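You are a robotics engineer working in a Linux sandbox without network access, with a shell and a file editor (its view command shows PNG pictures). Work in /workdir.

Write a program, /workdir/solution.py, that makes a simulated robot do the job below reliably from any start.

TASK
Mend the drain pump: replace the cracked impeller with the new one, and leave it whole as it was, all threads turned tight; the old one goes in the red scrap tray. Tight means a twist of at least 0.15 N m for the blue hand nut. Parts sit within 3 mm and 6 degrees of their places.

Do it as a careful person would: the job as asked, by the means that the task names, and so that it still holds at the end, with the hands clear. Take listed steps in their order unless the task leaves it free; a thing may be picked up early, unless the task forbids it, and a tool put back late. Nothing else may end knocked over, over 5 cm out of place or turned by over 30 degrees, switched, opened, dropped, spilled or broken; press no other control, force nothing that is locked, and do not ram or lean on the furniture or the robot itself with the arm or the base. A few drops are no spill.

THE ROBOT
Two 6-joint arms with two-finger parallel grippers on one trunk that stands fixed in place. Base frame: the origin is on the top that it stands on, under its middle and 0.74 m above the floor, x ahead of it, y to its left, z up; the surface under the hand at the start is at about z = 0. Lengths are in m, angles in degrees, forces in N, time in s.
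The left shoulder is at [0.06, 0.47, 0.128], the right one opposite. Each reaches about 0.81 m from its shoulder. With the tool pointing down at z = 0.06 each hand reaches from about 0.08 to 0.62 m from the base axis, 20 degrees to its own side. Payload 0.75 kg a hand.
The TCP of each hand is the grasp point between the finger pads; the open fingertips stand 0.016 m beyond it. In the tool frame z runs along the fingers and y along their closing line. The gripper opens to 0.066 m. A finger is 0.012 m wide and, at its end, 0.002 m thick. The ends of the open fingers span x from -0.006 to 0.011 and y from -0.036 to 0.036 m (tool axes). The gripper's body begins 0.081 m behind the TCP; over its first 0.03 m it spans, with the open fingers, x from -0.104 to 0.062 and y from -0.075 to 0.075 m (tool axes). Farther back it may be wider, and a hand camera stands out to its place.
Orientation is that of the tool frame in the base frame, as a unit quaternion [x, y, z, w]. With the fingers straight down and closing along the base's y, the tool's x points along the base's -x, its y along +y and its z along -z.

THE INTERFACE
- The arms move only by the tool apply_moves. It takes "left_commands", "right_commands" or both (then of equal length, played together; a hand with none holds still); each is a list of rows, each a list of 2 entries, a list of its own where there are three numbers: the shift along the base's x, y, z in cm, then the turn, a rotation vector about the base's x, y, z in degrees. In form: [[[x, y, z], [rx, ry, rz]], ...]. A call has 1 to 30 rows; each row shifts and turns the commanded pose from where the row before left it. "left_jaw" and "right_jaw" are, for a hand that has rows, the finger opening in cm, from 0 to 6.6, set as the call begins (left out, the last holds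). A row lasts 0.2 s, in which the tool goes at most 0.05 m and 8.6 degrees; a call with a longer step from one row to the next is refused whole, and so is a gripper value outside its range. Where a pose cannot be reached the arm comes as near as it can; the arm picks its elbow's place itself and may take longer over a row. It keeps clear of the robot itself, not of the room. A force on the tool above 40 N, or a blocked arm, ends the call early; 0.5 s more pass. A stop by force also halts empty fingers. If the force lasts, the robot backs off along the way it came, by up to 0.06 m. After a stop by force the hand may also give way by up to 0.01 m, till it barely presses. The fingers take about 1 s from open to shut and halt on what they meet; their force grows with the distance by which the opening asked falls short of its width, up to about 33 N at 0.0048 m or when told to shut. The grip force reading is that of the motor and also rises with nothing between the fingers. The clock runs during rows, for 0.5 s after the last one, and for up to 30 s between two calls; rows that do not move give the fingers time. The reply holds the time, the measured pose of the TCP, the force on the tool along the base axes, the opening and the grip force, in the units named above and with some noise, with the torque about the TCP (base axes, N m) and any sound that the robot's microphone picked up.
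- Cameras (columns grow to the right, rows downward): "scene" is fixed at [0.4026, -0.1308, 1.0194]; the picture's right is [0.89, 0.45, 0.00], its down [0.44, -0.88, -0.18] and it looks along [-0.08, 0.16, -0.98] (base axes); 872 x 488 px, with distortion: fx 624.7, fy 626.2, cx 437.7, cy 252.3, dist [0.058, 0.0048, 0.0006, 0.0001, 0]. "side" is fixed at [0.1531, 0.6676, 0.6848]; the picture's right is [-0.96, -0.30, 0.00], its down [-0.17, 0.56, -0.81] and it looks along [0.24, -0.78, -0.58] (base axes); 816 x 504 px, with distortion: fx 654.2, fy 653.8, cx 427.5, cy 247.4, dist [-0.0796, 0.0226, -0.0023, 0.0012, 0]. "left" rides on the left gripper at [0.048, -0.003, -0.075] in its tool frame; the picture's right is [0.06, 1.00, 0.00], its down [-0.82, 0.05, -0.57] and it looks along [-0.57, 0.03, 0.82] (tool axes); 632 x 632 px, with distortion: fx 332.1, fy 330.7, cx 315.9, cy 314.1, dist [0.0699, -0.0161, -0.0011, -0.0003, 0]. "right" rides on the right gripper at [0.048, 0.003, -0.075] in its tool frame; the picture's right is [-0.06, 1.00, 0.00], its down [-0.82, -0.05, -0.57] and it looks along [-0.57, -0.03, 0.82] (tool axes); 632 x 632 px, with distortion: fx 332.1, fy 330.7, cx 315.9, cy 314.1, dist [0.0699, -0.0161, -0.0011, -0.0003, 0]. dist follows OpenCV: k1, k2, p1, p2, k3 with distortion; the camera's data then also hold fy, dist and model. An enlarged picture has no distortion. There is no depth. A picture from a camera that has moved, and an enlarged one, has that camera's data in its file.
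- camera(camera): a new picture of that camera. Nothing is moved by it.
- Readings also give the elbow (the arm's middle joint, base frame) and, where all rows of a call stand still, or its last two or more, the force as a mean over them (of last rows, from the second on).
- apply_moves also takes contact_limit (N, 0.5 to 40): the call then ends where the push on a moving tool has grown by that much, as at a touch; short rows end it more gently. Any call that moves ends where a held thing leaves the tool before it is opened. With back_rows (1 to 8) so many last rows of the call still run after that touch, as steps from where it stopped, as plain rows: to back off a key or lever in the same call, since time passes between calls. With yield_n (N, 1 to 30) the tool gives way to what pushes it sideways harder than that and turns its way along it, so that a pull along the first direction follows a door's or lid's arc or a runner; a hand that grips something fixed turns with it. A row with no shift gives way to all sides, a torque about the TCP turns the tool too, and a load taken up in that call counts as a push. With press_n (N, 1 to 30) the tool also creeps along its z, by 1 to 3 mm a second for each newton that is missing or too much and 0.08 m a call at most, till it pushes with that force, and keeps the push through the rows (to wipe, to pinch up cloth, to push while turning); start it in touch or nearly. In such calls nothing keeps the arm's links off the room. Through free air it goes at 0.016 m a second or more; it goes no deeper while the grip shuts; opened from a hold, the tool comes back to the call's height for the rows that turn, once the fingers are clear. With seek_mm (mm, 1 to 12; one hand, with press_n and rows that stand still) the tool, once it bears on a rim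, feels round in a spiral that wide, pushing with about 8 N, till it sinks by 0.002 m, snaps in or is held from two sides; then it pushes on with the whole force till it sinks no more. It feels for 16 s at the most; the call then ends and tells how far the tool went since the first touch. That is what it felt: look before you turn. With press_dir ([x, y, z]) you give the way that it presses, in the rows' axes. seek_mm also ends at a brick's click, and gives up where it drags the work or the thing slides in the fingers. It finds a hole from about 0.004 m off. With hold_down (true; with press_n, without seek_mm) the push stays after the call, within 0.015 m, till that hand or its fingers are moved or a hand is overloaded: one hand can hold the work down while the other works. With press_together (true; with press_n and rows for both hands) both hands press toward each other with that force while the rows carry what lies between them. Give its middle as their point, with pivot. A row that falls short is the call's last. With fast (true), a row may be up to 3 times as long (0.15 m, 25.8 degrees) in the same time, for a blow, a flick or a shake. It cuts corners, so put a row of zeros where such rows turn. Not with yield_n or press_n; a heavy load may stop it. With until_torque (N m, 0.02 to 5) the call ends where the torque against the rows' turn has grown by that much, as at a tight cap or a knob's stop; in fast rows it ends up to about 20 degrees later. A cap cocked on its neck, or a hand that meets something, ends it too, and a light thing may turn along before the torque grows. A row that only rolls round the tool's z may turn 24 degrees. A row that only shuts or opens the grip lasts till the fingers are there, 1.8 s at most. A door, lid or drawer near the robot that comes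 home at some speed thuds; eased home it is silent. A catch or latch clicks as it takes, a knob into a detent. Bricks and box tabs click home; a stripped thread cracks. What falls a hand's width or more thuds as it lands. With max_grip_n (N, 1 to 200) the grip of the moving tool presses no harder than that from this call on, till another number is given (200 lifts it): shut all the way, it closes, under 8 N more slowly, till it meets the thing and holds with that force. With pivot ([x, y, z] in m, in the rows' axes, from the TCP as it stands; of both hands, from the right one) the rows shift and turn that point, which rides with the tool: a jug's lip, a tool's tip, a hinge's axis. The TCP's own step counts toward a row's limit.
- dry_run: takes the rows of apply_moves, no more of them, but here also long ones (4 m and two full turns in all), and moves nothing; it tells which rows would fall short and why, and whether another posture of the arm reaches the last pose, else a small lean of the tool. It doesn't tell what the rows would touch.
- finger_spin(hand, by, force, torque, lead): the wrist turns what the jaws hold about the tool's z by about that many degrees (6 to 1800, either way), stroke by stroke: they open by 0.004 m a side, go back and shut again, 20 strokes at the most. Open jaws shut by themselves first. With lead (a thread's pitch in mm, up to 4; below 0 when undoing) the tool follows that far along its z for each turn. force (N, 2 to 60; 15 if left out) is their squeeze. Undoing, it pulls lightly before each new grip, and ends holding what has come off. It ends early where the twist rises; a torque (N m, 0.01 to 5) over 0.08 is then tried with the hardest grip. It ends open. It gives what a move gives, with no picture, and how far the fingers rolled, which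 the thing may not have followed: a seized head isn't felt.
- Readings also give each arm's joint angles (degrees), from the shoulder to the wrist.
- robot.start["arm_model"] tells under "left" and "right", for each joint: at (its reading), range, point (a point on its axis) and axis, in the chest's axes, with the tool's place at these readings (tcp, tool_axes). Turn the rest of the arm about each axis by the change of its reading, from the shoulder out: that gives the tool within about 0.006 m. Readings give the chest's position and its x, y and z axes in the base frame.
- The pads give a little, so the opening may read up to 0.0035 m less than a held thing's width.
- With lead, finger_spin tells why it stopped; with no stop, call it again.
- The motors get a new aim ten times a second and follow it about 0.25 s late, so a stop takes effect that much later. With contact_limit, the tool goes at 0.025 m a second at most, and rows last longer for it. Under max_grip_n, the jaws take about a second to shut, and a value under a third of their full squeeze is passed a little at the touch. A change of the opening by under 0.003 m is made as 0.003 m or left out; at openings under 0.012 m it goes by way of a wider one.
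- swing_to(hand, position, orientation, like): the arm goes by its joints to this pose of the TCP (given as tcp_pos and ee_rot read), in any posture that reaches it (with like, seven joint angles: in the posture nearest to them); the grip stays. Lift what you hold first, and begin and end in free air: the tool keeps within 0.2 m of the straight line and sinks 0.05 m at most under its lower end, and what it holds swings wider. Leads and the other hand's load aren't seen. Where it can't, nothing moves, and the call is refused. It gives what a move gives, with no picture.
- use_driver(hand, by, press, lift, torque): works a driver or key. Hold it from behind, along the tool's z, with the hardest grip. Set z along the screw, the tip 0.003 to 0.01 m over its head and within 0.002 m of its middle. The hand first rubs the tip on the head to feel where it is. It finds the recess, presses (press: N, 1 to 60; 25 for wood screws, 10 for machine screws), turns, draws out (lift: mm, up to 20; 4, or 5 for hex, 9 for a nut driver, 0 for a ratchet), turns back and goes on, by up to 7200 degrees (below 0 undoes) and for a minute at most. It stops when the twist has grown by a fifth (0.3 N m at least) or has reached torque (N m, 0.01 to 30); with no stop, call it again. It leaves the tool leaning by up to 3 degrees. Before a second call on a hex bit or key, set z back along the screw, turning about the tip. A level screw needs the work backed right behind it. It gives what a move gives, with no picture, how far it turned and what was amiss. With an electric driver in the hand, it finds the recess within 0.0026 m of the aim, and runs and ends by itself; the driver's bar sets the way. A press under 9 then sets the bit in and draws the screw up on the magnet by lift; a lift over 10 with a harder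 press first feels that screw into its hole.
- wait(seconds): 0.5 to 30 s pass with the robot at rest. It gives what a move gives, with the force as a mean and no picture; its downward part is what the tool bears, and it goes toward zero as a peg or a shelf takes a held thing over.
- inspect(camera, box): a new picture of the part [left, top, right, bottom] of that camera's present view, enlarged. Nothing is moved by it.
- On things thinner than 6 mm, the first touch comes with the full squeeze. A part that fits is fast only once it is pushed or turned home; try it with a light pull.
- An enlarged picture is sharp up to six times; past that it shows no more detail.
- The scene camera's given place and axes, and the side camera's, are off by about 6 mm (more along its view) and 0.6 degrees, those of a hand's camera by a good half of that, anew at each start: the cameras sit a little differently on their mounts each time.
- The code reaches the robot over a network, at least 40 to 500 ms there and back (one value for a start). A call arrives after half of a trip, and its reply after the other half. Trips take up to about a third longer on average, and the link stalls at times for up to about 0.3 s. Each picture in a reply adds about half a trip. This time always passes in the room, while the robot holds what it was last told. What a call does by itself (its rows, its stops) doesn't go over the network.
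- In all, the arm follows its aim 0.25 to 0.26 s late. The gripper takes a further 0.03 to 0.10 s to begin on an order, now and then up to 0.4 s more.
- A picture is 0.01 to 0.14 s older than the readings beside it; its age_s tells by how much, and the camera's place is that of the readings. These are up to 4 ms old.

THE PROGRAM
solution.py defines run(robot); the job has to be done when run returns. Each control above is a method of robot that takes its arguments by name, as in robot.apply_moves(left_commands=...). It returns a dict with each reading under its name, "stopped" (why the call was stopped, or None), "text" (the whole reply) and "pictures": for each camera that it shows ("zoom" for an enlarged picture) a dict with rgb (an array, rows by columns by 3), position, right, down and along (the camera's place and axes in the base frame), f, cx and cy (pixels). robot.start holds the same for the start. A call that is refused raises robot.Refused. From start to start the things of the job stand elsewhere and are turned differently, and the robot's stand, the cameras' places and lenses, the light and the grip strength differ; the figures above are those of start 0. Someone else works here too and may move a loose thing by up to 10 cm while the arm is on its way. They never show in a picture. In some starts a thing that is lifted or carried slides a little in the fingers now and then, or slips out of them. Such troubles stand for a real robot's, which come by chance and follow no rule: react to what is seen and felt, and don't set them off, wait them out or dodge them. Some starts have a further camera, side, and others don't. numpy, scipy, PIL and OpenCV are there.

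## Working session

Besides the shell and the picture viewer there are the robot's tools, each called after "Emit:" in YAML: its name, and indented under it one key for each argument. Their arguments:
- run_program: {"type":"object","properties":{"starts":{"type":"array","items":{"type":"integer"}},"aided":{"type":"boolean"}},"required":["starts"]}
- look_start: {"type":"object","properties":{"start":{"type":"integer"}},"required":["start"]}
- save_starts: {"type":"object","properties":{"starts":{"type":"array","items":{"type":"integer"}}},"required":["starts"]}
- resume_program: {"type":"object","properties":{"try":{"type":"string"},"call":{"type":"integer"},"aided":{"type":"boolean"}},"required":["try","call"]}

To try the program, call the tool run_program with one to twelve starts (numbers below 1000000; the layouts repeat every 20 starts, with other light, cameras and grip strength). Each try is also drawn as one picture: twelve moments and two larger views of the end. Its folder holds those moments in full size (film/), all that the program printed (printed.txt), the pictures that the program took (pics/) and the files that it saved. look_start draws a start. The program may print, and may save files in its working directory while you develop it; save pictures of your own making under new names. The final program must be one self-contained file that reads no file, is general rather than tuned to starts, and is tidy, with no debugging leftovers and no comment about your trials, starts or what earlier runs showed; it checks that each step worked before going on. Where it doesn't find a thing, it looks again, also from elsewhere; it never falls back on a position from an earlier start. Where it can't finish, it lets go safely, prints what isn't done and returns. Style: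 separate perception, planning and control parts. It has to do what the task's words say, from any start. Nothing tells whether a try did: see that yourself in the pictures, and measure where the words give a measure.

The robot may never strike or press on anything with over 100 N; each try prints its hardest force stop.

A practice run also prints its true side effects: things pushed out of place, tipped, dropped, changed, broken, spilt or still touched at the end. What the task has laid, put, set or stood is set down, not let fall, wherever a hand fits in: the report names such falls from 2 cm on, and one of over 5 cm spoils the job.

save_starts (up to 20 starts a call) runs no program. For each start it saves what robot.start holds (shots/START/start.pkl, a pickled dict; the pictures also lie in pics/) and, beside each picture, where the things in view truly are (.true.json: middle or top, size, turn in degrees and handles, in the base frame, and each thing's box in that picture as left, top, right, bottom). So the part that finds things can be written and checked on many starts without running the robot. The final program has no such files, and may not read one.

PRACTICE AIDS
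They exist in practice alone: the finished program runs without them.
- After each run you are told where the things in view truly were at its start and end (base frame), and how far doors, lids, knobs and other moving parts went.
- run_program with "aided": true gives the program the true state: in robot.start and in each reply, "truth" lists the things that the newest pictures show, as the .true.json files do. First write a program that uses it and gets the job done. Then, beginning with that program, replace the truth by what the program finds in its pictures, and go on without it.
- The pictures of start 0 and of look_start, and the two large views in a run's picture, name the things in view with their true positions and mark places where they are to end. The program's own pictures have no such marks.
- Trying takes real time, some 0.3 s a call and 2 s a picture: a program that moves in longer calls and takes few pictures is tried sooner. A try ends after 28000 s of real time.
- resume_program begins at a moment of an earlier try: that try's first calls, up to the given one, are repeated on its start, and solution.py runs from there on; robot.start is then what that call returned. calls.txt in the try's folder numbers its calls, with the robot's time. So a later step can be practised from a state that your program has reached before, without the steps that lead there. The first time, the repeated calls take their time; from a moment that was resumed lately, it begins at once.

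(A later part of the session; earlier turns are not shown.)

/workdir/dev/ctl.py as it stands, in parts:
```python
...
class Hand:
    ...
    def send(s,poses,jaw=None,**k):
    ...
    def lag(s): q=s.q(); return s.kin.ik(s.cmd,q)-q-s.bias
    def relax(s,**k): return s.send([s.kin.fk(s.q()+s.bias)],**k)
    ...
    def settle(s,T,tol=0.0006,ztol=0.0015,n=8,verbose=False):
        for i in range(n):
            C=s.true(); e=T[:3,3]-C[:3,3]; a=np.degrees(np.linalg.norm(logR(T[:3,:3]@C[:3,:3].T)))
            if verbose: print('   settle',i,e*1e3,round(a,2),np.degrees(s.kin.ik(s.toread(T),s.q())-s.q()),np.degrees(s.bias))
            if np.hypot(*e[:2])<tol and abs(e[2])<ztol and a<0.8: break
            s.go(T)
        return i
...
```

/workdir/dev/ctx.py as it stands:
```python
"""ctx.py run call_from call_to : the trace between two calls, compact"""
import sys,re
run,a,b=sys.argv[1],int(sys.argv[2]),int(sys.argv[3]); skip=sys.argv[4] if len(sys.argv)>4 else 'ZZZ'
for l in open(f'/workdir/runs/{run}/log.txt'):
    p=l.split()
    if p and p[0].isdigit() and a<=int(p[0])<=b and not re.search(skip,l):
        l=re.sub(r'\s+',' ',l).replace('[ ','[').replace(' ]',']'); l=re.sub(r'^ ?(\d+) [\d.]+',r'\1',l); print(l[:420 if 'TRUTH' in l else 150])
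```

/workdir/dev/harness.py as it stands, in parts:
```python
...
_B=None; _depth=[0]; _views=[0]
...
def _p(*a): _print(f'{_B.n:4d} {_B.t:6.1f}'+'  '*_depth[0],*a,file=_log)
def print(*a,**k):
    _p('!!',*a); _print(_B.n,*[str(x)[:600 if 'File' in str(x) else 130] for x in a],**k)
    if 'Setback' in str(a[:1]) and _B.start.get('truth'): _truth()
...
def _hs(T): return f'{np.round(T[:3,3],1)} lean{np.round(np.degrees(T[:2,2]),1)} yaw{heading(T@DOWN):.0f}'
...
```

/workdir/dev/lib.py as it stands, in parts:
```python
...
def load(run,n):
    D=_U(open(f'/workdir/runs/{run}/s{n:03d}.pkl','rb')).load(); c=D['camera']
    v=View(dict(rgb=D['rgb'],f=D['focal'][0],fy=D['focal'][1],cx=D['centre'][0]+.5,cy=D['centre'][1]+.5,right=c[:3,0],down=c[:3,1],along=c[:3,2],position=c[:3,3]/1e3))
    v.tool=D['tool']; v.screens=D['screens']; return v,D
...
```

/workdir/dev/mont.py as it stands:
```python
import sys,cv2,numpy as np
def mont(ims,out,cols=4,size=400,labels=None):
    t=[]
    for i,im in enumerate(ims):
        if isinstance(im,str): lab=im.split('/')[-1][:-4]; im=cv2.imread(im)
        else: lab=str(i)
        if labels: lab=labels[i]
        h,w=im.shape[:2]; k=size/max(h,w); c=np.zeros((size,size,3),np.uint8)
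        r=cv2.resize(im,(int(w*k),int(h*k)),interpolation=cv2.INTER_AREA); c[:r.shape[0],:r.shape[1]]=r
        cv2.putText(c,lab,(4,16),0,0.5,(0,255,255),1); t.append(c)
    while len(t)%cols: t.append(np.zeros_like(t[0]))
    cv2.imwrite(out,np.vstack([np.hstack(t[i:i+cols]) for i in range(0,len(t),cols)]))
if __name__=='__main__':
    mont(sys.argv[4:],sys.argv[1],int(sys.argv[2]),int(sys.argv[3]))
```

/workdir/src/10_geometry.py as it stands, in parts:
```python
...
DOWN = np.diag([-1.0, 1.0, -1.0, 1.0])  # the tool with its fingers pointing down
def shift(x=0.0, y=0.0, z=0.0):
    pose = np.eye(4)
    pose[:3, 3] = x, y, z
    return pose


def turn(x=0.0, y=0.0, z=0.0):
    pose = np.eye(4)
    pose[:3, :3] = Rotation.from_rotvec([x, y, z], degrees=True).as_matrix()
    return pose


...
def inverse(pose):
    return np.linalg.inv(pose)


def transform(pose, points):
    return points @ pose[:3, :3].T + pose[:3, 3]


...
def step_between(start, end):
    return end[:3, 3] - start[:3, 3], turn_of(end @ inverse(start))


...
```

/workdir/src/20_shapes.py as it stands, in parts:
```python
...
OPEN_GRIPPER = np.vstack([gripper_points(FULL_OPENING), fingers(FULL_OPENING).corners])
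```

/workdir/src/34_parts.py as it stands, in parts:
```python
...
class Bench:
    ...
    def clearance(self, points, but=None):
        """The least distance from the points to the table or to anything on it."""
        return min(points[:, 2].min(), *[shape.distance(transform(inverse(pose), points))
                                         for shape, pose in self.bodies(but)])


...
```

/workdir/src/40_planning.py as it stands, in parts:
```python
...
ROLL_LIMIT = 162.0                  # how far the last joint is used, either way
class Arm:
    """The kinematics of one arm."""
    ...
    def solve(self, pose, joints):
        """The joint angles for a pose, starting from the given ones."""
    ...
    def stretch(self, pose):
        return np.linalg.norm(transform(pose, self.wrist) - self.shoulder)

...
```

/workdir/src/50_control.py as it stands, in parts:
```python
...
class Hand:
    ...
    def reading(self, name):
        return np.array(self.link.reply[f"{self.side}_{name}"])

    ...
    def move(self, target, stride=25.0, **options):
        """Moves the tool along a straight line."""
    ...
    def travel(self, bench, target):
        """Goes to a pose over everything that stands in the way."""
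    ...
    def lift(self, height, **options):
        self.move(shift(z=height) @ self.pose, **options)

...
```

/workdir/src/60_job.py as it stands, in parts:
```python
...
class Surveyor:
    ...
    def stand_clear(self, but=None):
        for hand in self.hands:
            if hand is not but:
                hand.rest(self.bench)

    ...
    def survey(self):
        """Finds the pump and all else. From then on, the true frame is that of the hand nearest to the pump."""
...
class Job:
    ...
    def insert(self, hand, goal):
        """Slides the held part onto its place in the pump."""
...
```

```bash
cd /workdir; python3 dev/ctx.py 027_start57 18 113 'search|corr' | head -60; ls runs/027_start57 | head -20; sed -n 125,141p runs/027_start57/calls.txt | cut -c1-300
```

```text
18 > look_from_near right w=66.0 
20 travel right [288. -86. 110.] lean[0. 0.] yaw0 miss [-0.4 -1.5 0.6] bias [-0.1 -1. -0.6 -0. 0.8 0.1] 
21 === step 1 
21 > take_off hand nut 
21 > take_stock 
23 travel right [290.1 -470. 300.] lean[0. 0.] yaw0 miss [0.8 -1.4 -2.] bias [0. -0.2 -0.6 -0.6 0.6 0.1] 
24 > fetch hand nut 
24 > reach_for hand nut 
24 plan ('left', '[230.6 164.6 123.5] lean[0. 0.] yaw0', '->', '[260. 300. 23.5] lean[0. 0.] yaw0') 
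26 travel left [230.6 164.6 149.8] lean[0. 0.] yaw0 miss [0.8 -3.2 2.4] bias [0.1 -1. -0.5 -0. 0.5 0.2] 
30 settle miss [0.5 0.2 -0.6] [0.1 0.1 -0.3] 
34 settle miss [-0.6 0.4 -0.6] [0. -0. 0.2] 
34 > unscrew left w=43.0 hand nut 
36 roll -224 [231.5 166.1 121.5] lean[-0.4 1.4] yaw137 F [-2. 4.2 -1.5] T [-0.02, 0.06, 0.04] w 43.0 
39 settle miss [-0. -0.4 0.9] [0.2 0. -0.1] 
42 roll 323 [230.8 164.4 125.4] lean[0.7 -0.4] yaw99 F [0. 0. -0.2] T [-0.2, -0.05, -0.02] w 26.5 
43 step miss [0.1 0.1 -5.] z 125.4 F [2.6 -6.1 -14.1] 
46 roll -324 [230.4 166.7 123.5] lean[0.5 -0.] yaw137 F [-1.9 3.2 -2.7] T [-0.15, -0.03, 0.02] w 42.7 
48 settle miss [0.5 0.5 0.2] [-0. -0.1 0.3] 
51 roll 323 [230.9 164.4 127.2] lean[0.5 -0.7] yaw99 F [-0.4 1.1 -1.] T [0.01, -0.16, 0.0] w 26.5 
52 step miss [-0.3 0. -5.] z 127.2 F [2.2 -3.7 -21.2] 
55 roll -324 [230.7 165.5 126.1] lean[0.7 -0.6] yaw137 F [-0.2 -0.1 -1.3] T [0.05, 0.08, 0.05] w 42.7 
56 settle miss [-0.3 0.1 -1.2] [-0. 0.1 -0.3] 
59 roll 323 [230.8 164.9 124.5] lean[-0.1 -0.] yaw100 F [-1.3 1.8 1.4] T [-0.21, 0.17, 0.01] w 26.5 
60 step miss [0. 0.1 -4.8] z 124.7 F [2.7 -3.6 -21.4] 
63 roll -325 [230.9 165.9 124.8] lean[0.3 0.3] yaw137 F [0.4 -0.2 -0.1] T [0.14, 0.12, 0.05] w 42.7 
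65 settle miss [-0.5 -0.1 1.3] [-0.2 -0.1 0.3] 
68 roll 323 [230.7 164.4 128.6] lean[0.4 -0.4] yaw100 F [0.6 -1. 0.6] T [-0.21, -0.12, -0.01] w 26.5 
69 step miss [0. 0.1 -4.9] z 128.7 F [2. -1.1 -19.1] 
72 roll -324 [230.4 164.6 128.7] lean[0.3 -0.3] yaw137 F [-0.4 0.1 -0.5] T [0.04, 0.09, 0.02] w 42.7 
74 settle miss [0.5 0.5 1.4] [-0.1 0. 0.1] 
77 roll 323 [230.6 165.1 129.8] lean[0.2 -0.4] yaw100 F [-1.5 3.5 0.2] T [-0.21, -0.08, -0.05] w 26.5 
78 step miss [0.1 0.1 -4.9] z 129.9 F [1. -3. -18.4] 
81 roll -324 [230.6 165.7 130.1] lean[0.1 -0.4] yaw137 F [0.1 1.2 -1.6] T [-0.03, 0.01, -0.01] w 42.7 
82 settle miss [-0.7 -0.1 -0.1] [0. -0. -0.] 
85 roll 323 [230.9 164.6 128.6] lean[0.4 -0.1] yaw99 F [-3.4 2.5 -0.9] T [-0.03, -0.28, 0.01] w 26.5 
86 step miss [0. 0.1 -4.8] z 128.8 F [1.5 -4. -24.6] 
89 roll -324 [231.5 165.4 129.1] lean[0.3 -0.2] yaw137 F [-0.4 0.8 -1.5] T [-0.06, 0.01, 0.0] w 42.7 
91 settle miss [-0.3 -0.3 -0.7] [0.1 -0.1 -0.] 
94 roll 323 [230.7 164.5 129.] lean[-0.2 -0.1] yaw100 F [0.5 2.1 0.9] T [-0.12, -0.04, 0.01] w 26.5 
95 step miss [0.2 -0.4 0.7] z 134.7 F [0.1 -0.1 -4.3] 
96 step miss [-0.5 -0.5 1.1] z 142.6 F [0.8 0.5 -4.7] 
97 step miss [-0.2 -0.3 1.3] z 149.6 F [-0.7 0.7 -4.8] 
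98 > set_down left w=26.5 
100 travel left [260.8 300. 68.] lean[-0.7 -0.2] yaw-0 miss [-0.5 0.3 -1.6] bias [0. -0.5 -0.4 -0.2 0.5 0.3] 
102 step miss [-0.3 0.3 -1.7] z 56.4 F [0.8 -0.2 1.7] 
103 step miss [0.4 -0.2 -1.6] z 48.1 F [1.4 -0.9 3.1] 
104 step miss [0. -0.6 -2.1] z 39.3 F [1.5 -0.4 3.6] 
105 step miss [-0.3 -0.5 -1.8] z 31.2 F [0.2 -1.4 3.1] 
106 step miss [1.3 -0.8 0.6] z 29.0 F [1.4 -0.6 2.9] 
107 step miss [-0.2 -0.1 -2.3] z 23.4 F [1.1 0.1 3.4] 
108 step miss [0.4 -0.9 -0.] z 22.9 F [4.3 -3.8 -1.7] 
109 step miss [1. -1.1 1.4] z 21.5 F [-1.3 0.5 16.4] 
109 > let_go 
113 === step 2 
113 > take_off hand nut 
113 > take_stock 
calls.txt
film
film.png
job0.pkl
job1.pkl
job10.pkl
job2.pkl
job3.pkl
job4.pkl
job5.pkl
job6.pkl
job7.pkl
job8.pkl
job9.pkl
log.txt
pics
printed.txt
s000.pkl
s001.pkl
s002.pkl
125 174.8 s apply_moves
126 175.6 s apply_moves
127 176.4 s apply_moves
128 177.2 s apply_moves
129 180.1 s apply_moves
130 180.9 s apply_moves
131 181.8 s apply_moves
132 182.6 s apply_moves
133 183.4 s apply_moves
134 184.7 s apply_moves
135 185.5 s apply_moves
136 189.1 s apply_moves
137 189.9 s apply_moves
138 190.8 s apply_moves
139 192.7 s apply_moves
140 194.9 s apply_moves
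141 195.0 s inspect
```

```bash
cd /workdir; for r in runs/027_start*; do echo "-- $r"; grep -h "travel\|STOP" $r/log.txt | grep -B1 -A1 "torque grew" | sed -E 's/ +/ /g; s/lean.*miss/miss/; s/; the commanded.*//; s/the torque.*//' | cut -c1-120 | grep -v "^--" | head -3; done; cat dev/lib.py | head -40; ls dev | tr '\n' ' '
```

```text
-- runs/027_start40
 510 556.8 travel left [332.9 119.5 154.3] miss [ 0.9 -0.9 -1.6] bias [ 0.1 -1.2 -0.3 -0. 0.3 0.2]
 583 686.9 STOP stopped in row 30 (left hand): 
 591 696.7 travel left [290. 470. 300.] miss [ 1.6 1.6 -2.9] bias [-0.9 -0.5 1.4 0.8 -0.9 -1.6]
-- runs/027_start41
 443 603.3 travel left [327.3 113.3 154.5] miss [ 0.4 -1.2 1.8] bias [ 0.2 -1.1 -0.6 -0.2 0.4 -0. ]
 515 746.8 STOP stopped in row 30 (left hand): 
 524 759.3 travel left [290.1 470. 300. ] miss [ 1.3 2. -2.3] bias [-1.4 -0.5 1.8 0.9 -1.5 -2.4]
-- runs/027_start42
 740 815.1 travel left [278.4 118.7 154. ] miss [-1.4 -3.2 -0.5] bias [-0.4 -0.6 -1.5 0.2 1.8 0. ]
 818 953.1 STOP stopped in row 30 (left hand): 
 827 964.8 travel left [290.3 470. 300. ] miss [ 0.7 -0.8 -1.9] bias [-1.1 -0.4 1. 0.6 0.2 -2.4]
-- runs/027_start44
 453 519.1 travel left [331.7 115.3 153.9] miss [ 0.2 -0.2 1.7] bias [-0. -1.1 -0.4 -0.2 0.4 0. ]
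 523 646.2 STOP stopped in row 30 (left hand): 
 533 657.5 travel left [289.9 470.1 300. ] miss [ 0.6 0.7 -2.5] bias [-0.7 -0.9 1.9 0.7 -1.2 -1.5]
-- runs/027_start46
 454 659.3 travel left [333.4 61.2 154.5] miss [ 0.5 -0.6 1.1] bias [ 0.1 -0.9 -0.9 -0. 0.9 0.1]
 523 810.5 STOP stopped in row 11 (left hand): 
 531 824.0 travel left [290. 470. 300.] miss [ 1.2 1.2 -3. ] bias [-0.3 -0.3 -0.7 -0.3 0.5 -1.6]
-- runs/027_start47
 497 671.2 travel left [270.3 154.9 154. ] miss [ 0.3 -0.3 1.6] bias [ 0.6 -1. 0.7 -1. -1.1 0.8]
 573 818.9 STOP stopped in row 29 (left hand): 
 582 831.3 travel left [401.5 239.8 69.7] miss [-1.6 3. 4. ] bias [-0.2 -1. 2.3 0.9 -3.2 -2. ]
-- runs/027_start48
 493 655.6 travel left [226.1 167.2 154. ] miss [-1. -4.4 0.3] bias [-0.1 -0.9 -0.8 0.1 0.7 0.1]
 566 803.4 STOP stopped in row 30 (left hand): 
 574 814.5 travel left [101.8 220.8 68.5] miss [-3.1 5.2 -0. ] bias [-0.4 -0.8 2.4 1.8 -3.2 -2.5]
-- runs/027_start50
 447 603.4 travel left [282.7 172.7 154. ] miss [ 1.4 -1.1 2. ] bias [-0. -1. -0.7 -0. 0.7 0. ]
 515 742.9 STOP stopped in row 30 (left hand): 
 524 755.9 travel left [119.9 220.3 68.6] miss [ 1. 3.3 -0.9] bias [-0.3 -0.6 1.4 1.2 -2.3 -2. ]
-- runs/027_start52
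 543 845.6 travel left [284.6 172.9 154.7] miss [-2.1 0.3 1. ] bias [-0. -0.4 0.1 0.7 -0.3 -0.2]
 622 1015.6 STOP stopped in row 30 (left hand): 
 632 1030.8 travel left [340.8 299. 69.1] miss [-6.1 6.8 -0.5] bias [-1.4 0.2 1.4 2.1 -2. -2.5]
-- runs/027_start54
 631 714.2 travel left [184.8 171.3 154.3] miss [ 1. -0.8 2.5] bias [-0. -1. -0.5 0.1 0.5 -0.1]
 706 848.6 STOP stopped in row 30 (left hand): 
 716 860.5 travel left [290. 470. 300.] miss [ 1.3 0.6 -1.5] bias [-1.4 -0.4 0.4 1.1 -0. -2.3]
-- runs/027_start57
 537 626.5 travel left [230.6 164.6 154.5] miss [ 0.4 -1.4 2.8] bias [-0.5 -0.3 0.7 0.7 -0.6 -0.7]
 603 760.7 STOP stopped in row 30 (left hand): 
 613 772.8 travel left [ 99.9 224.9 68.6] miss [-2. 5.5 2. ] bias [-1.5 0.1 2.3 1.9 -3.2 -2.5]
-- runs/027_start58
 542 674.7 travel left [328.3 164. 154.5] miss [-0. -0.2 5.1] bias [ 0. -0.8 0.5 -0.2 -0.4 0.1]
 615 814.5 STOP stopped in row 30 (left hand): 
"""dev helpers: loads the program's parts into this namespace"""
import glob,pickle,sys,os
for _f in sorted(glob.glob('/workdir/src/*.py')): exec(compile(open(_f).read(),_f,'exec'))
np.set_printoptions(linewidth=200,suppress=True,precision=2)
from mont import mont
def sh(T): return f'{np.round(T[:3,3],1)} r{np.round(turn_of(T),1)}'
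def overlay(view,bodies,pose,blockers=(),im=None,k=2):
    if im is None: im=cv2.resize(view.rgb[...,::-1].astype(np.uint8),None,fx=k,fy=k,interpolation=cv2.INTER_CUBIC)
    e=moved_edges(pose,visible_edges(view.behind(*blockers),bodies,pose)); e=e[view.contains(view.pixels(e[:,:3]))]
    if len(e)==0: return im
    u,n=view.project(e); off,w=view.nearest_edges(u,n,2)
    for p,o,ww in zip(u,off,w):
        cv2.circle(im,tuple(np.round(((p+.5)*k-.5)*16).astype(int)),int(11*k),(0,255,0) if ww>0.5 and abs(o)<0.8 else (0,255,255) if ww>0 and abs(o)<0.8 else (0,0,255),-1,cv2.LINE_AA,4)
    return im
def mm(T): T=T.copy(); T[:3,3]*=1e3; return T
def dims(items,model,p,free,reaches=(6,4,3,2,2)):
    """items: (view,pose,spread,blockers); coordinate-free joint fit of dimensions and poses"""
    p=dict(p); poses=[i[1] for i in items]; nf=len(free)
    for reach in reaches:
      for it in range(2):
        B=model(p); Bk=[model({**p,k:p[k]+0.05}) for k in free]; N=nf+6*len(items); H=np.zeros((N,N)); g=np.zeros(N); R=[]
        for i,(v,T0,sp,bl) in enumerate(items):
            T=poses[i]; e=moved_edges(T,visible_edges(v,B,T)); e=e[v.contains(v.pixels(e[:,:3]))]; u,n=v.project(e); r,w=v.nearest_edges(u,n,reach); R.append(r[w>.5])
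            d=transform(inverse(v.camera),e[:,:3])[:,2:]; G=np.c_[n*v.focal,((v.centre-u)*n).sum(1)]/d@v.camera[:3,:3].T
            Jm=np.zeros((len(r),N)); Jm[:,nf+6*i:nf+6*i+6]=np.c_[G,np.radians(np.cross(e[:,:3]-T[:3,3],G))]
            from scipy.spatial import cKDTree
            for k in range(nf):
                f=moved_edges(T,visible_edges(v,Bk[k],T)); dd,j=cKDTree(f*[1,1,1,5,5,5]).query(e*[1,1,1,5,5,5]); dv=f[j,:3]-e[:,:3]
                Jm[:,k]=np.where(dd<0.3,(dv*G).sum(1)/0.05,0)
            W=w/(1+(r/(0.25*reach))**2)**2; H+=Jm.T@(W[:,None]*Jm); g+=Jm.T@(W*r)
            s=slice(nf+6*i,nf+6*i+6); K=np.diag(1/np.square(sp,dtype=float)); H[s,s]+=K; g[s]-=K@np.hstack(step_between(T0,T))
        H[:nf,:nf]+=np.eye(nf); x=np.linalg.solve(H,g)
        for k in range(nf): p[free[k]]+=x[k]
        poses=[stepped(T,x[nf+6*i:nf+6*i+3],x[nf+6*i+3:nf+6*i+6]) for i,T in enumerate(poses)]
    sd=np.sqrt(np.diag(np.linalg.inv(H))); print('med',np.median(np.abs(np.hstack(R))).round(2),' '.join(f'{k}={p[k]:.2f}({s:.2f})' for k,s in zip(free,sd)))
    return p,poses
def rest(k): return pickle.load(open(glob.glob(f'/workdir/runs/01[45]_start{k}/rest.pkl')[0],'rb'))
def bgr(v): return np.clip(v.rgb[...,::-1],0,255).astype(np.uint8).copy()
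def wide(ims,out,cols,w):
    t=[cv2.resize(i,(w,int(w*ims[0].shape[0]/ims[0].shape[1])),interpolation=cv2.INTER_AREA) for i in ims]
Ts.pkl __pycache__ build.py cases.py ctl.py ctx.py e_screw.py e_torque.py ed.py fit.py harness.py ins.py kin.py lay.py lib.py models.py mont.py plot.py qs.py see.py src_025 t1.py t10.py t11.py t2.py t20.py t21.py t22.py t3.py t30.py t31.py t32.py t33.py t34.py t35.py t4.py t40.py t41.py t42.py t43.py t44.py t45.py t46.py t5.py t6.py t7.py t8.py t9.py 
```

```bash
cd /workdir; cat dev/build.py; cat dev/e_torque.py | head -40; grep -l swing_to dev/*.py old/*.py 2>/dev/null; python3 - <<'E'
import sys; sys.path.insert(0,'dev')
from lib import *
s=pickle.load(open(glob.glob('shots/17/start.pkl')[0],'rb'))
a=Arm(s['arm_model']['left'],np.array(s['chest position']))
print(a.reach,a.wrist,transform(inverse(a.tool),a.points[5]),a.tool[:3,:3].T@a.axes[5])
for p in [(231,33,123),(284,41,130),(231,165,123),(392,138,123)]:
    T=shift(*p)@DOWN; j=a.solve(T,a.start); print(p,a.stretch(T),j)
E
```

```text
"""build.py final | build.py dev [run step] [until=N] [exp=file]"""
import sys,glob
src='\n\n'.join(open(f).read() for f in sorted(glob.glob('/workdir/src/*.py')))
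if sys.argv[1]=='dev':
    kw=dict(a.split('=') for a in sys.argv[2:] if '=' in a); pos=[a for a in sys.argv[2:] if '=' not in a]
    src+=f"\n\nRESUME={(pos[0],int(pos[1])) if pos else None}\nUNTIL={kw.get('until',99)}\n"+open('/workdir/dev/harness.py').read()
    if 'exp' in kw: src+=open(kw['exp']).read()
    if pos: print([l for l in open(f'/workdir/runs/{pos[0]}/log.txt') if f'=== step {pos[1]}\n' in l])
open('/workdir/solution.py','w').write(src); compile(src,'s','exec')
def experiment(job):
    nut=job.bench.nuts[0]; job.survey()
    plan = job.plan(nut, lambda arm: free_spots(job.bench, arm, nut), (0,)); hand=plan.hand
    job.reach_for(nut,plan); job.grip(hand,nut)
    t0=hand.twist; cmd=0
    def go(a,n,every=2):
        nonlocal cmd
        for i in range(n):
            hand.send([hand.aim@turn(z=-a)]); cmd+=a
            y=''
            if i%every==every-1:
                r=_B.inspect(camera='scene',box=[0,0,800,480]); y=[t['yaw'] for t in r['truth'] if 'nut' in t['name']][0]
            print(cmd,round(hand.twist-t0,1),hand.reading('wrist_torque')[2],round(hand.opening,1),y,hand.reply.get('sound',''),end=' | ')
        print()
    go(2,10); go(6,6); go(-6,6); go(-3,24); go(2,16)
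    print(hand.reply['text'])
    hand.set_jaws(45)
dev/ctl.py
587.9024930617911 [  -0.08   -0.   -199.72] [ -0.08   0.05 -95.01] [-0.  0. -1.]
(231, 33, 123) 508.04582182879756 [68.62 23.56 77.25  0.04 79.2  68.57]
(284, 41, 130) 524.3045717068948 [62.42 26.37 71.37  0.04 82.27 62.37]
(231, 165, 123) 400.24075463809584 [ 60.71   1.61 108.53   0.04  69.88  60.65]
(392, 138, 123) 508.2953901684438 [44.99 23.62 77.15  0.03 79.25 44.94]
```

```bash
cd /workdir; grep -n -B3 -A8 swing_to dev/ctl.py | head -50; cat > dev/e_roll.py <<'E'
def experiment(job):
    np.set_printoptions(precision=2)
    job.eyes.survey(); b=job.bench; h=job.hands[0]; job.eyes.stand_clear(but=h)
    def st(tag): _p(f'{tag:10s}',_hs(h.pose),'lag',h.lag()+h.bias,'F',h.reading('contact_force'))
    for ang in (-45,-35,-55,-25,-15,-5,5,15):
        T=shift(60+469*np.cos(np.radians(ang)),470+469*np.sin(np.radians(ang)),123)@DOWN
        if min(b.clearance(transform(T@turn(z=a),OPEN_GRIPPER)) for a in range(0,360,30))>30: break
    else: return print('no place')
    h.travel(b,shift(z=25)@T); st('travel'); h.move(T); st('down'); h.settle(T,aside=0.8); st('settled')
    def wait(): h.link.reply=_B.wait(seconds=3); st('wait')
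    def roll():
        h.send([h.aim@turn(z=-a) for a in np.linspace(0,-np.sign(h.twist or 1)*ROLL_LIMIT-h.twist,16)[1:]],turn_limit=23.5); st('roll')
    wait(); roll(); roll()
    for d in (3,-3,2,-2):
        h.lift(d); st(f'lift {d}'); wait(); roll(); roll()
    for d in (3,-3):
        h.lift(d); st(f'lift {d}'); h.relax(); st('relax'); roll(); roll()
    # swing_to
    h.travel(b,h.resting_pose); st('rest')
    def trail():
        h.send([shift(20,20,30)@turn(3,3,3)@h.aim,h.aim]); _p('trail',*step_between(h.read_pose,h.aim))
    trail(); trail()
    h.travel(b,T); h.travel(b,h.resting_pose); trail()
    R=h.aim; h.link.reply=_B.swing_to(hand='left',position=(R[:3,3]/1e3).tolist(),orientation=Rotation.from_matrix(R[:3,:3]).as_quat().tolist()); st('swing'); _p(h.link.reply['text'][:300]); trail()
E
python3 dev/build.py dev exp=dev/e_roll.py
```

```text
37-                print('STOP',s.r['stopped']); s.cmd=s.read(); break
38-        return s.r
39-    def sync(s):
40:        T=s.read(); s.r=s.robot.swing_to(hand=s.side,position=T[:3,3].tolist(),orientation=Rot.from_matrix(T[:3,:3]).as_quat().tolist(),like=s.g('joint angles')); s.cmd=T; s.bias=np.radians([0,-0.4,0.1,0,-0.7,0])
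41-        print('sync',hshort(T),'->',hshort(s.read()),s.r['time'])
42-    def grip(s,jaw,n=1,**k):
43-        s.send([s.cmd]*n,jaw,**k); return s.g('gripper_width'),s.g('finger_force')
44-    def lag(s): q=s.q(); return s.kin.ik(s.cmd,q)-q-s.bias
45-    def relax(s,**k): return s.send([s.kin.fk(s.q()+s.bias)],**k)
46-    def go(s,T,step=0.03,ang=6,jaw=None,learn=True,tol=0.1,**k):
47-        A=s.read(); B=s.toread(T); d=B[:3,3]-A[:3,3]; w=logR(B[:3,:3]@A[:3,:3].T)
48-        n=int(max(1,np.ceil(np.linalg.norm(d)/step),np.ceil(np.degrees(np.linalg.norm(w))/ang)))
```

Emit:
run_program:
  starts: [57,52,40,46]
  aided: true

```text
start 57: the program ran to its end; ended at 138 s after 65 calls; force stops 0; side effects: none; picture: runs/028_start57/film.png
truly, at the start (base frame, m): new impeller middle [0.305, -0.084, 0.014], turned -148.0 degrees; fluff sieve middle [0.23, 0.1, 0.103], turned -90.0 degrees; pump cover middle [0.23, 0.1, 0.121], turned -90.0 degrees; blue hand nut middle [0.23, 0.166, 0.113], turned -90.0 degrees; blue hand nut middle [0.23, 0.034, 0.113], turned -90.0 degrees; red scrap tray top [0.23, -0.24, 0.003], turned -90.0 degrees; red scrap tray middle [0.23, -0.24, 0.018], turned -90.0 degrees; leaflet middle [0.549, 0.016, 0.133], turned -72.0 degrees
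truly, at the end (base frame, m): new impeller middle [0.305, -0.084, 0.014], turned -148.0 degrees; fluff sieve middle [0.23, 0.1, 0.103], turned -90.0 degrees; pump cover middle [0.23, 0.1, 0.121], turned -90.0 degrees; blue hand nut middle [0.23, 0.166, 0.113], turned -90.0 degrees; blue hand nut middle [0.23, 0.034, 0.113], turned -90.0 degrees; red scrap tray top [0.23, -0.24, 0.003], turned -90.0 degrees; red scrap tray middle [0.23, -0.24, 0.018], turned -90.0 degrees

start 52: the program ran to its end; ended at 155 s after 61 calls; force stops 0; side effects: none; picture: runs/028_start52/film.png
truly, at the start (base frame, m): new impeller middle [0.127, 0.081, 0.014], turned 35.0 degrees; fluff sieve middle [0.28, 0.1, 0.103], turned -90.0 degrees; pump cover middle [0.28, 0.1, 0.121], turned -90.0 degrees; blue hand nut middle [0.28, 0.166, 0.113], turned -90.0 degrees; blue hand nut middle [0.28, 0.034, 0.113], turned -90.0 degrees; red scrap tray top [0.28, -0.24, 0.003], turned -90.0 degrees; red scrap tray middle [0.28, -0.24, 0.018], turned -90.0 degrees; leaflet middle [0.526, 0.021, 0.133], turned -108.0 degrees
truly, at the end (base frame, m): new impeller middle [0.127, 0.081, 0.014], turned 35.0 degrees; fluff sieve middle [0.28, 0.1, 0.103], turned -90.0 degrees; pump cover middle [0.28, 0.1, 0.121], turned -90.0 degrees; blue hand nut middle [0.28, 0.166, 0.113], turned -90.0 degrees; blue hand nut middle [0.28, 0.034, 0.113], turned -90.0 degrees; red scrap tray top [0.28, -0.24, 0.003], turned -90.0 degrees; red scrap tray middle [0.28, -0.24, 0.018], turned -90.0 degrees

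start 40: the program ran to its end; ended at 138 s after 68 calls; force stops 0; side effects: none; picture: runs/028_start40/film.png
truly, at the start (base frame, m): new impeller middle [0.47, -0.011, 0.014], turned -56.0 degrees; fluff sieve middle [0.33, 0.05, 0.103], turned -90.0 degrees; pump cover middle [0.33, 0.05, 0.121], turned -90.0 degrees; blue hand nut middle [0.33, 0.116, 0.113], turned -90.0 degrees; blue hand nut middle [0.33, -0.016, 0.113], turned -90.0 degrees; red scrap tray top [0.441, -0.142, 0.003], turned -90.0 degrees; red scrap tray middle [0.441, -0.142, 0.018], turned -90.0 degrees
truly, at the end (base frame, m): new impeller middle [0.47, -0.011, 0.014], turned -56.0 degrees; fluff sieve middle [0.33, 0.05, 0.103], turned -90.0 degrees; pump cover middle [0.33, 0.05, 0.121], turned -90.0 degrees; blue hand nut middle [0.33, 0.116, 0.113], turned -90.0 degrees; blue hand nut middle [0.33, -0.016, 0.113], turned -90.0 degrees; red scrap tray top [0.441, -0.142, 0.003], turned -90.0 degrees

start 46: the program ran to its end; ended at 155 s after 67 calls; force stops 0; side effects: none; picture: runs/028_start46/film.png
truly, at the start (base frame, m): new impeller middle [0.237, -0.052, 0.014], turned 159.0 degrees; fluff sieve middle [0.33, 0.0, 0.103], turned -90.0 degrees; pump cover middle [0.33, 0.0, 0.121], turned -90.0 degrees; blue hand nut middle [0.33, 0.066, 0.113], turned -90.0 degrees; blue hand nut middle [0.33, -0.066, 0.113], turned -90.0 degrees; red scrap tray top [0.439, -0.184, 0.003], turned -97.0 degrees; red scrap tray middle [0.439, -0.184, 0.018], turned -97.0 degrees
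truly, at the end (base frame, m): new impeller middle [0.237, -0.052, 0.014], turned 159.0 degrees; fluff sieve middle [0.33, 0.0, 0.103], turned -90.0 degrees; pump cover middle [0.33, 0.0, 0.121], turned -90.0 degrees; blue hand nut middle [0.33, 0.066, 0.113], turned -90.0 degrees; blue hand nut middle [0.33, -0.066, 0.113], turned -90.0 degrees; red scrap tray top [0.439, -0.184, 0.003], turned -97.0 degrees; red scrap tray middle [0.439, -0.184, 0.018], turned -97.0 degrees
```

```bash
cd /workdir; for s in 57 40; do sed -n '/ down /,$p' runs/028_start$s/log.txt | sed -E 's/ +/ /g; s/^ ?[0-9]+ [0-9.]+ //; s/\[ /[/g; s/ \]/]/g' | cut -c1-135; done; for s in 52 46; do grep trail runs/028_start$s/log.txt; done
```

```text
down [530. 428.2 126.] lean[0.4 -0.1] yaw-0 lag [0.09 -0.36 0.49 -0.38 -0.23 0.35] F [2.5 0.2 2.7]
settle miss [0.58 0.38 -0.94] [-0.18 -0.3 0.05]
settled [527.8 429.5 122.1] lean[0.3 -0.2] yaw0 lag [0. -2.4 -0.24 -0.5 0.44 0.39] F [9. -0.7 1.]
wait [527.4 429.7 122.6] lean[0.3 -0.2] yaw0 lag [0.02 -2.29 -0.31 -0.5 0.4 0.3] F [7.4 0. 0.1]
roll [525.9 431.3 125.5] lean[-0.3 0.7] yaw-168 lag [-0.14 -2.3 0.26 0.32 -0.8 -0.39] F [-2.6 0.1 -2.5]
roll [525.8 431.2 123.4] lean[0.1 0.8] yaw155 lag [-0.23 -2.14 -0.4 0.49 0.01 0.33] F [-3.5 0.4 -3.4]
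lift 3 [525.3 432.2 127.6] lean[-0.2 1.6] yaw155 lag [-0.21 -2.54 -0.38 0.41 -0.14 -0.32] F [-2.3 1. -4.]
wait [526. 432. 129.4] lean[-0. 1.5] yaw155 lag [-0.22 -2.46 -0.16 0.39 -0.21 -0.21] F [-0.5 0.9 -3.3]
roll [525.6 432.2 132.8] lean[-0.1 1.3] yaw-168 lag [-0.08 -2.29 0.25 0.1 -0.83 -0.69] F [1.8 0.8 -0.4]
roll [526.1 432. 131.] lean[0.4 1.6] yaw154 lag [-0.24 -2.16 -0.32 0.45 0.02 0.52] F [-2.5 0.4 -3.7]
lift -3 [526.9 431.9 130.5] lean[0.5 1.9] yaw154 lag [-0.25 -0.41 0.51 0.38 -0.48 -0.48] F [0.5 0.2 2.8]
wait [526.2 431.3 128.] lean[0.3 1.9] yaw154 lag [-0.34 -0.53 0.21 0.41 -0.29 -0.48] F [0.2 1.2 3.1]
roll [524.3 432.6 124.2] lean[-0.5 1.8] yaw-168 lag [-0.11 -0.82 -0.06 0.19 -0.51 -0.9] F [-2.6 0.6 0.3]
roll [524.6 432.3 121.1] lean[-0.3 2.1] yaw154 lag [-0.27 -0.92 -0.51 0.49 0.15 0.35] F [-4.6 0.1 -1.6]
lift 2 [524.1 432.6 121.7] lean[-0.6 2.1] yaw154 lag [-0.15 -2.57 -0.42 0.23 0.02 -0.32] F [-0.8 0.5 -3.7]
wait [524.3 432.5 123.5] lean[-0.3 2.2] yaw154 lag [-0.19 -2.37 -0.38 0.32 0.03 -0.27] F [0.4 0. -1.9]
roll [524.1 433.3 126.6] lean[-0.4 2.3] yaw-168 lag [-0.13 -2.29 0.08 0.39 -0.64 -1.] F [2.1 0.1 -0.5]
roll [525.5 432.3 124.7] lean[0.1 2.3] yaw153 lag [-0.28 -2.31 -0.25 0.51 0.21 0.45] F [3.4 -0.7 -0.6]
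lift -2 [526. 432.4 123.7] lean[0.3 2.3] yaw154 lag [-0.14 -0.39 0.35 0.19 -0.24 -0.35] F [2. 0.1 2.9]
wait [524.9 432.4 121.6] lean[0.2 2.3] yaw153 lag [-0.16 -0.33 -0.15 0.21 0.08 -0.27] F [0.7 0.2 2.7]
roll [523.5 432.9 118.2] lean[-0.8 2.7] yaw-169 lag [-0.24 -0.89 0.06 0.49 -0.6 -0.56] F [-5. -0.1 0.7]
roll [523.4 433.1 116.1] lean[-0.8 2.8] yaw154 lag [-0.25 -0.95 -0.26 0.57 -0.21 0.] F [-4.6 0.3 -1.3]
lift 3 [522.7 433.4 118.] lean[-1.1 2.9] yaw154 lag [-0.21 -2.6 -0.36 0.36 -0.12 -0.32] F [-2.7 0.6 -3.4]
relax [523.8 433.2 118.3] lean[-0.8 3.] yaw154 lag [-0.15 -1.63 0.1 0.32 -0.04 -0.18] F [2.3 0.1 -0.5]
roll [521.9 433.3 118.1] lean[-1.4 2.7] yaw-169 lag [-0.03 -1.62 0.04 -0.01 -0.51 -0.65] F [-2.8 0.2 -0.7]
roll [522.8 433. 117.1] lean[-0.9 3.3] yaw153 lag [-0.29 -1.54 -0.3 0.58 0.18 0.43] F [2.7 -0.1 0.1]
lift -3 [523.7 432.5 115.2] lean[-0.7 3.1] yaw154 lag [-0.17 -0.49 0.51 0.15 -0.39 -0.51] F [1.9 0.5 2.9]
relax [523.1 431.7 115.] lean[-0.8 3.1] yaw153 lag [-0.22 -1.58 0.02 0.23 -0.27 -0.22] F [-2.1 0.4 -1.]
roll [522.3 432.3 115.7] lean[-1.1 3.2] yaw-169 lag [-0.19 -1.58 0.15 0.31 -0.69 -0.81] F [-6.5 0.6 -2.4]
roll [522.6 432.2 113.4] lean[-0.7 3.3] yaw153 lag [-0.26 -1.51 -0.41 0.48 0.13 0.52] F [-1.4 0.9 -1.]
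travel left [290.1 470. 300.] lean[0. 0.] yaw0 miss [0.9 -0.1 -3.24] bias [0.08 -0.49 -0.43 -0.41 0.47 0.02]
rest [291. 469.9 296.8] lean[-0.5 -0.2] yaw-0 lag [0.25 0.45 -0.9 -0.59 0.75 0.34] F [-2.6 0.2 -2.9]
trail [-5.17 -0.94 4.08] [0.01 -1.2 -0.01]
trail [-3.87 -1.24 4.08] [0.12 -1.2 -0.24]
travel left [527.2 429.1 123.] lean[0. 0.] yaw0 miss [1.68 -0.52 -2.14] bias [-0.2 -1.41 -0.69 -0.21 0.24 -0.04]
travel left [290.1 470. 300.] lean[0. 0.] yaw0 miss [1.1 -0.4 -2.34] bias [-0.08 -0.48 -0.32 -0.31 0.48 -0.01]
trail [-4.87 -1.04 3.08] [-0.02 -1.27 -0.21]
swing [294. 471. 291.8] lean[-2.8 0.4] yaw0 lag [0.1 -1.23 0.08 -0.1 -0. 0.09] F [5.2 0.2 4.2]
time: 136.6
left_tcp_pos: [0.294, 0.471, 0.2939]
left_ee_rot: [-0.01, 1.0, 0.005, -0.018]
left_contact_force: [5.2, 0.2, 4.2]
left_wrist_torque: [0.07, 0.1, 0.01]
left_gripper_width: 0.066
left_finger_force: 0.1
left_joint angles: [0.2, -21.0, 0.0, 98.6, -0.5, 104.4, 1.2]
left_elbow: [0.0079, 0.4701
trail [-2.97 -0.84 2.38] [-0.36 -1.5 -0.21]
down [445.3 198.6 124.9] lean[0.3 -0.3] yaw0 lag [-0.25 -0.28 0.07 -0.07 0.3 -0.21] F [1.8 -1.9 2.5]
settle miss [-0.38 0.01 -0.98] [0.06 0.02 -0.09]
settled [443.8 201. 122.] lean[-0. 0.1] yaw-0 lag [0.07 -2.63 0.12 -0.01 0.44 -0.05] F [6.6 -4.6 1.4]
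wait [442.9 201.2 122.4] lean[-0. 0.1] yaw-0 lag [0.03 -2.44 -0.1 -0.01 0.48 -0.1] F [5.9 -4. 0.7]
roll [441.5 203.7 124.9] lean[-0.4 0.7] yaw158 lag [0.07 -2.31 0.16 0.25 -0.61 -0.6] F [1.6 -0.9 -1.1]
roll [441.9 202.4 124.7] lean[-0.1 0.5] yaw120 lag [-0.07 -2.27 0.06 0.33 -0.18 0.77] F [0.7 -0.4 -1.9]
lift 3 [440.2 204.7 128.2] lean[-0.4 1.1] yaw120 lag [-0.08 -2.66 -0.58 0.27 -0. -0.33] F [-1. 0.6 -2.8]
wait [440.8 204.4 130.5] lean[-0.1 0.9] yaw120 lag [-0.08 -2.47 -0.43 0.32 -0. -0.34] F [1.2 -0.8 -3.7]
roll [441.2 204.6 132.9] lean[-0.1 0.9] yaw158 lag [-0.03 -2.35 -0.15 0.3 -0.29 -0.83] F [-0.6 1.4 -3.9]
roll [441.3 204.7 133.] lean[0.1 0.8] yaw120 lag [-0.03 -2.27 -0.26 0.35 -0.13 0.41] F [-1.7 1.4 -2.8]
lift -3 [441.8 205.2 131.6] lean[0.3 0.8] yaw120 lag [-0.01 -0.33 0.14 0.28 -0.03 -0.33] F [2.6 -0.7 3.3]
wait [441.3 205.1 130.1] lean[0.2 1.] yaw120 lag [-0.09 -0.48 0.09 0.36 -0.07 -0.42] F [0.6 -0.1 1.8]
roll [440. 205.8 126.6] lean[-0.5 1.5] yaw157 lag [-0.1 -0.91 0.07 0.33 -0.47 -0.59] F [-4.5 3.4 -1.6]
roll [441.6 205.3 126.2] lean[-0.2 1.1] yaw120 lag [0.03 -0.88 -0.04 0.19 0.13 0.31] F [0. 0.6 0.6]
lift 2 [441. 206.4 128.3] lean[-0.5 1.4] yaw120 lag [0.07 -2.57 -0.34 0.24 -0.21 -0.21] F [0. -0.1 -3.1]
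wait [441.4 205.8 129.9] lean[-0.2 1.3] yaw120 lag [0.02 -2.41 -0.28 0.29 -0.1 -0.12] F [1.6 -1.3 -2.9]
roll [441.6 205.4 133.3] lean[-0.3 1.] yaw158 lag [0.09 -2.3 0.21 0.07 -0.59 -0.85] F [1.8 -0.3 -0.5]
roll [441.5 205.5 132.2] lean[-0.1 1.2] yaw120 lag [-0.01 -2.3 -0.01 0.31 -0.36 0.54] F [-0.4 0.5 -2.6]
lift -2 [442.6 204.8 132.1] lean[0.3 1.1] yaw120 lag [-0.08 -2.2 0.43 0.39 -0.19 -0.47] F [6.2 -3.7 1.7]
wait [442.1 205. 131.8] lean[0.3 1.1] yaw120 lag [-0.09 -2.1 0.22 0.39 -0.07 -0.38] F [4.3 -3.4 1.5]
roll [440.4 206.1 131.6] lean[-0.1 1.1] yaw158 lag [0.01 -1.97 -0.03 0.13 -0.34 -0.88] F [1.5 -0.8 -0.2]
roll [440.1 206.3 131.4] lean[-0. 1.1] yaw120 lag [-0.04 -1.85 -0.25 0.24 -0.17 0.47] F [-1. 1.5 -1.8]
lift 3 [439.4 206.9 133.2] lean[-0.2 1.4] yaw120 lag [-0.06 -2.71 -0.46 0.31 0.08 -0.59] F [-0.9 1.3 -3.6]
relax [439.2 207. 133.6] lean[-0.2 1.5] yaw120 lag [-0.07 -1.79 0.09 0.36 -0.31 -0.09] F [-1.6 1. -1.3]
roll [438.8 207.4 133.9] lean[-0.3 1.5] yaw158 lag [-0.02 -1.71 0.02 0.28 -0.37 -1.02] F [-1.1 1.1 -1.6]
roll [438.5 208. 133.3] lean[-0.3 1.6] yaw120 lag [-0.02 -1.64 -0.21 0.36 -0.27 0.46] F [-2.4 2.6 -2.8]
lift -3 [438.7 207.8 131.5] lean[-0.2 1.5] yaw120 lag [-0.02 -0.6 0.42 0.31 -0.34 -0.49] F [2.5 -2.2 3.3]
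relax [437. 208.5 131.1] lean[-0.4 1.9] yaw119 lag [-0.15 -1.48 -0.21 0.43 -0.36 -0.3] F [0. 0.5 -1.1]
roll [437.9 207.9 132.] lean[-0.6 1.3] yaw157 lag [0.1 -1.51 0.04 -0.12 -0.35 -0.51] F [-0.8 1.2 -0.8]
roll [439. 207.7 132.3] lean[-0.1 1.5] yaw120 lag [-0.02 -1.52 0.11 0.27 -0.15 0.64] F [-0.8 1.8 -1.4]
travel left [290. 470. 300.] lean[0. 0.] yaw0 miss [1.8 0.3 -5.28] bias [0.09 -0.41 -0.57 -0.17 0.51 -0.03]
rest [291.8 470.3 294.7] lean[-1.3 0.1] yaw-0 lag [0.19 0.24 -1.06 -0.21 0.67 0.14] F [-4.2 0.1 -4.4]
trail [-6.18 -0.63 5.43] [0.13 -1.31 -0.24]
trail [-5.88 -1.53 3.83] [0.12 -1.08 -0.23]
travel left [444.2 201. 123.] lean[0. 0.] yaw0 miss [0.82 0.01 -1.98] bias [0.27 -1.49 -0.64 -0.09 0.43 0.24]
travel left [290. 470. 300.] lean[0. 0.] yaw0 miss [1.8 0.3 -2.68] bias [-0.19 -0.4 -0.23 -0.31 0.22 -0.12]
trail [-7.48 -0.33 2.73] [0.03 -1.07 -0.18]
swing [296.7 472.4 290.9] lean[-2.2 0.2] yaw0 lag [0.09 -1.25 0.14 -0.17 0.04 -0.01] F [5.7 -1. 3.1]
time: 136.6
left_tcp_pos: [0.2967, 0.4724, 0.2916]
left_ee_rot: [-0.047, 0.999, 0.016, -0.022]
left_contact_force: [5.7, -1.0, 3.1]
left_wrist_torque: [0.05, 0.02, 0.03]
left_gripper_width: 0.066
left_finger_force: 0.1
left_joint angles: [0.8, -20.2, 0.0, 98.5, -1.7, 104.3, 5.8]
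left_elbow: [0.012, 
trail [-3.98 -2.33 2.43] [-0.41 -1.44 -0.29]
  53  140.8 trail [-3.39 -0.27  4.64] [-0.1  -1.36 -0.32]
  54  142.2 trail [-3.29  0.93  5.44] [-0.1  -1.36 -0.32]
  59  152.5 trail [-4.69 -0.07  3.24] [-0.18 -1.31 -0.17]
  61  155.1 trail [-1.09  0.33  1.44] [-0.3  -1.76 -0.41]
  59  141.1 trail [-4.56 -0.03  2.73] [ 0.14 -1.68 -0.24]
  60  142.3 trail [-4.86 -1.53  2.73] [ 0.25 -1.33 -0.47]
  65  152.8 trail [-3.96  0.57  4.93] [ 0.21 -1.23 -0.39]
  67  155.2 trail [-3.06  0.27  2.83] [-0.25 -1.69 -0.27]
```

```bash
cd /workdir; grep -n "===\|!!\|STOP" runs/027_start58/log.txt | cut -c1-170 | head -40; python3 dev/ctx.py 027_start58 624 700 'corr|step miss' | head -60
```

```text
1:   0    0.0 === step 0
25:  18   26.6 === step 1
84: 116  165.0 === step 2
136: 204  300.7     STOP stopped in row 4 (left hand): the held thing left the tool; the commanded pose is now the measured one
137: 204  300.7 !! Setback: the left hand was held up (stopped in row 4 (left hand): the held thing left the tool; the commanded pose is now the measured one).
158: 218  318.6 === step 3
193: 260  365.9 === step 4
226: 295  404.8 === step 5
264: 331  448.9 === step 6
278: 340  467.0 !! Setback: the new impeller isn't where it was.
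341: 398  534.6 === step 7
384: 444  579.4 === step 8
433: 500  634.0 === step 9
512: 615  814.5     STOP stopped in row 30 (left hand): the torque grew by the amount asked; the commanded pose is now the measured one
521: 622  821.1 === step 10
527: 622  821.1 !! Setback: no hand can take the hand nut to its place.
535: 626  826.1 !! Setback: no hand can take the hand nut to its place.
543: 630  829.4 !! Setback: no hand can take the hand nut to its place.
551: 634  832.6 !! Setback: no hand can take the hand nut to its place.
559: 638  835.9 !! Setback: no hand can take the hand nut to its place.
567: 642  839.1 !! Setback: no hand can take the hand nut to its place.
570: 646  842.2 !! Setback: the left hand was held up (out of reach).
578: 650  845.4 !! Setback: no hand can take the hand nut to its place.
580: 651  845.4 !! FAILED at step 10
626 > fasten hand nut 
626 > put_on hand nut 
626 > fetch hand nut 
626 > reach_for hand nut 
626 plan None 
626 !! Setback: no hand can take the hand nut to its place. 
627 TRUTH [] 
627 > free_hands 
630 > fasten hand nut 
630 > put_on hand nut 
630 > fetch hand nut 
630 > reach_for hand nut 
630 plan None 
630 !! Setback: no hand can take the hand nut to its place. 
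631 TRUTH [] 
631 > free_hands 
634 > fasten hand nut 
634 > put_on hand nut 
634 > fetch hand nut 
634 > reach_for hand nut 
634 plan None 
634 !! Setback: no hand can take the hand nut to its place. 
635 TRUTH [] 
635 > free_hands 
638 > fasten hand nut 
638 > put_on hand nut 
638 > fetch hand nut 
638 > reach_for hand nut 
638 plan None 
638 !! Setback: no hand can take the hand nut to its place. 
639 TRUTH [] 
639 > free_hands 
642 > fasten hand nut 
642 > put_on hand nut 
642 > fetch hand nut 
642 > reach_for hand nut 
642 plan None 
642 !! Setback: no hand can take the hand nut to its place. 
643 TRUTH [] 
643 > free_hands 
646 !! Setback: the left hand was held up (out of reach). 
647 TRUTH [] 
647 > free_hands 
650 > fasten hand nut 
650 > put_on hand nut 
650 > fetch hand nut 
650 > reach_for hand nut 
650 plan None 
650 !! Setback: no hand can take the hand nut to its place. 
651 TRUTH [] 
651 !! FAILED at step 10 
```

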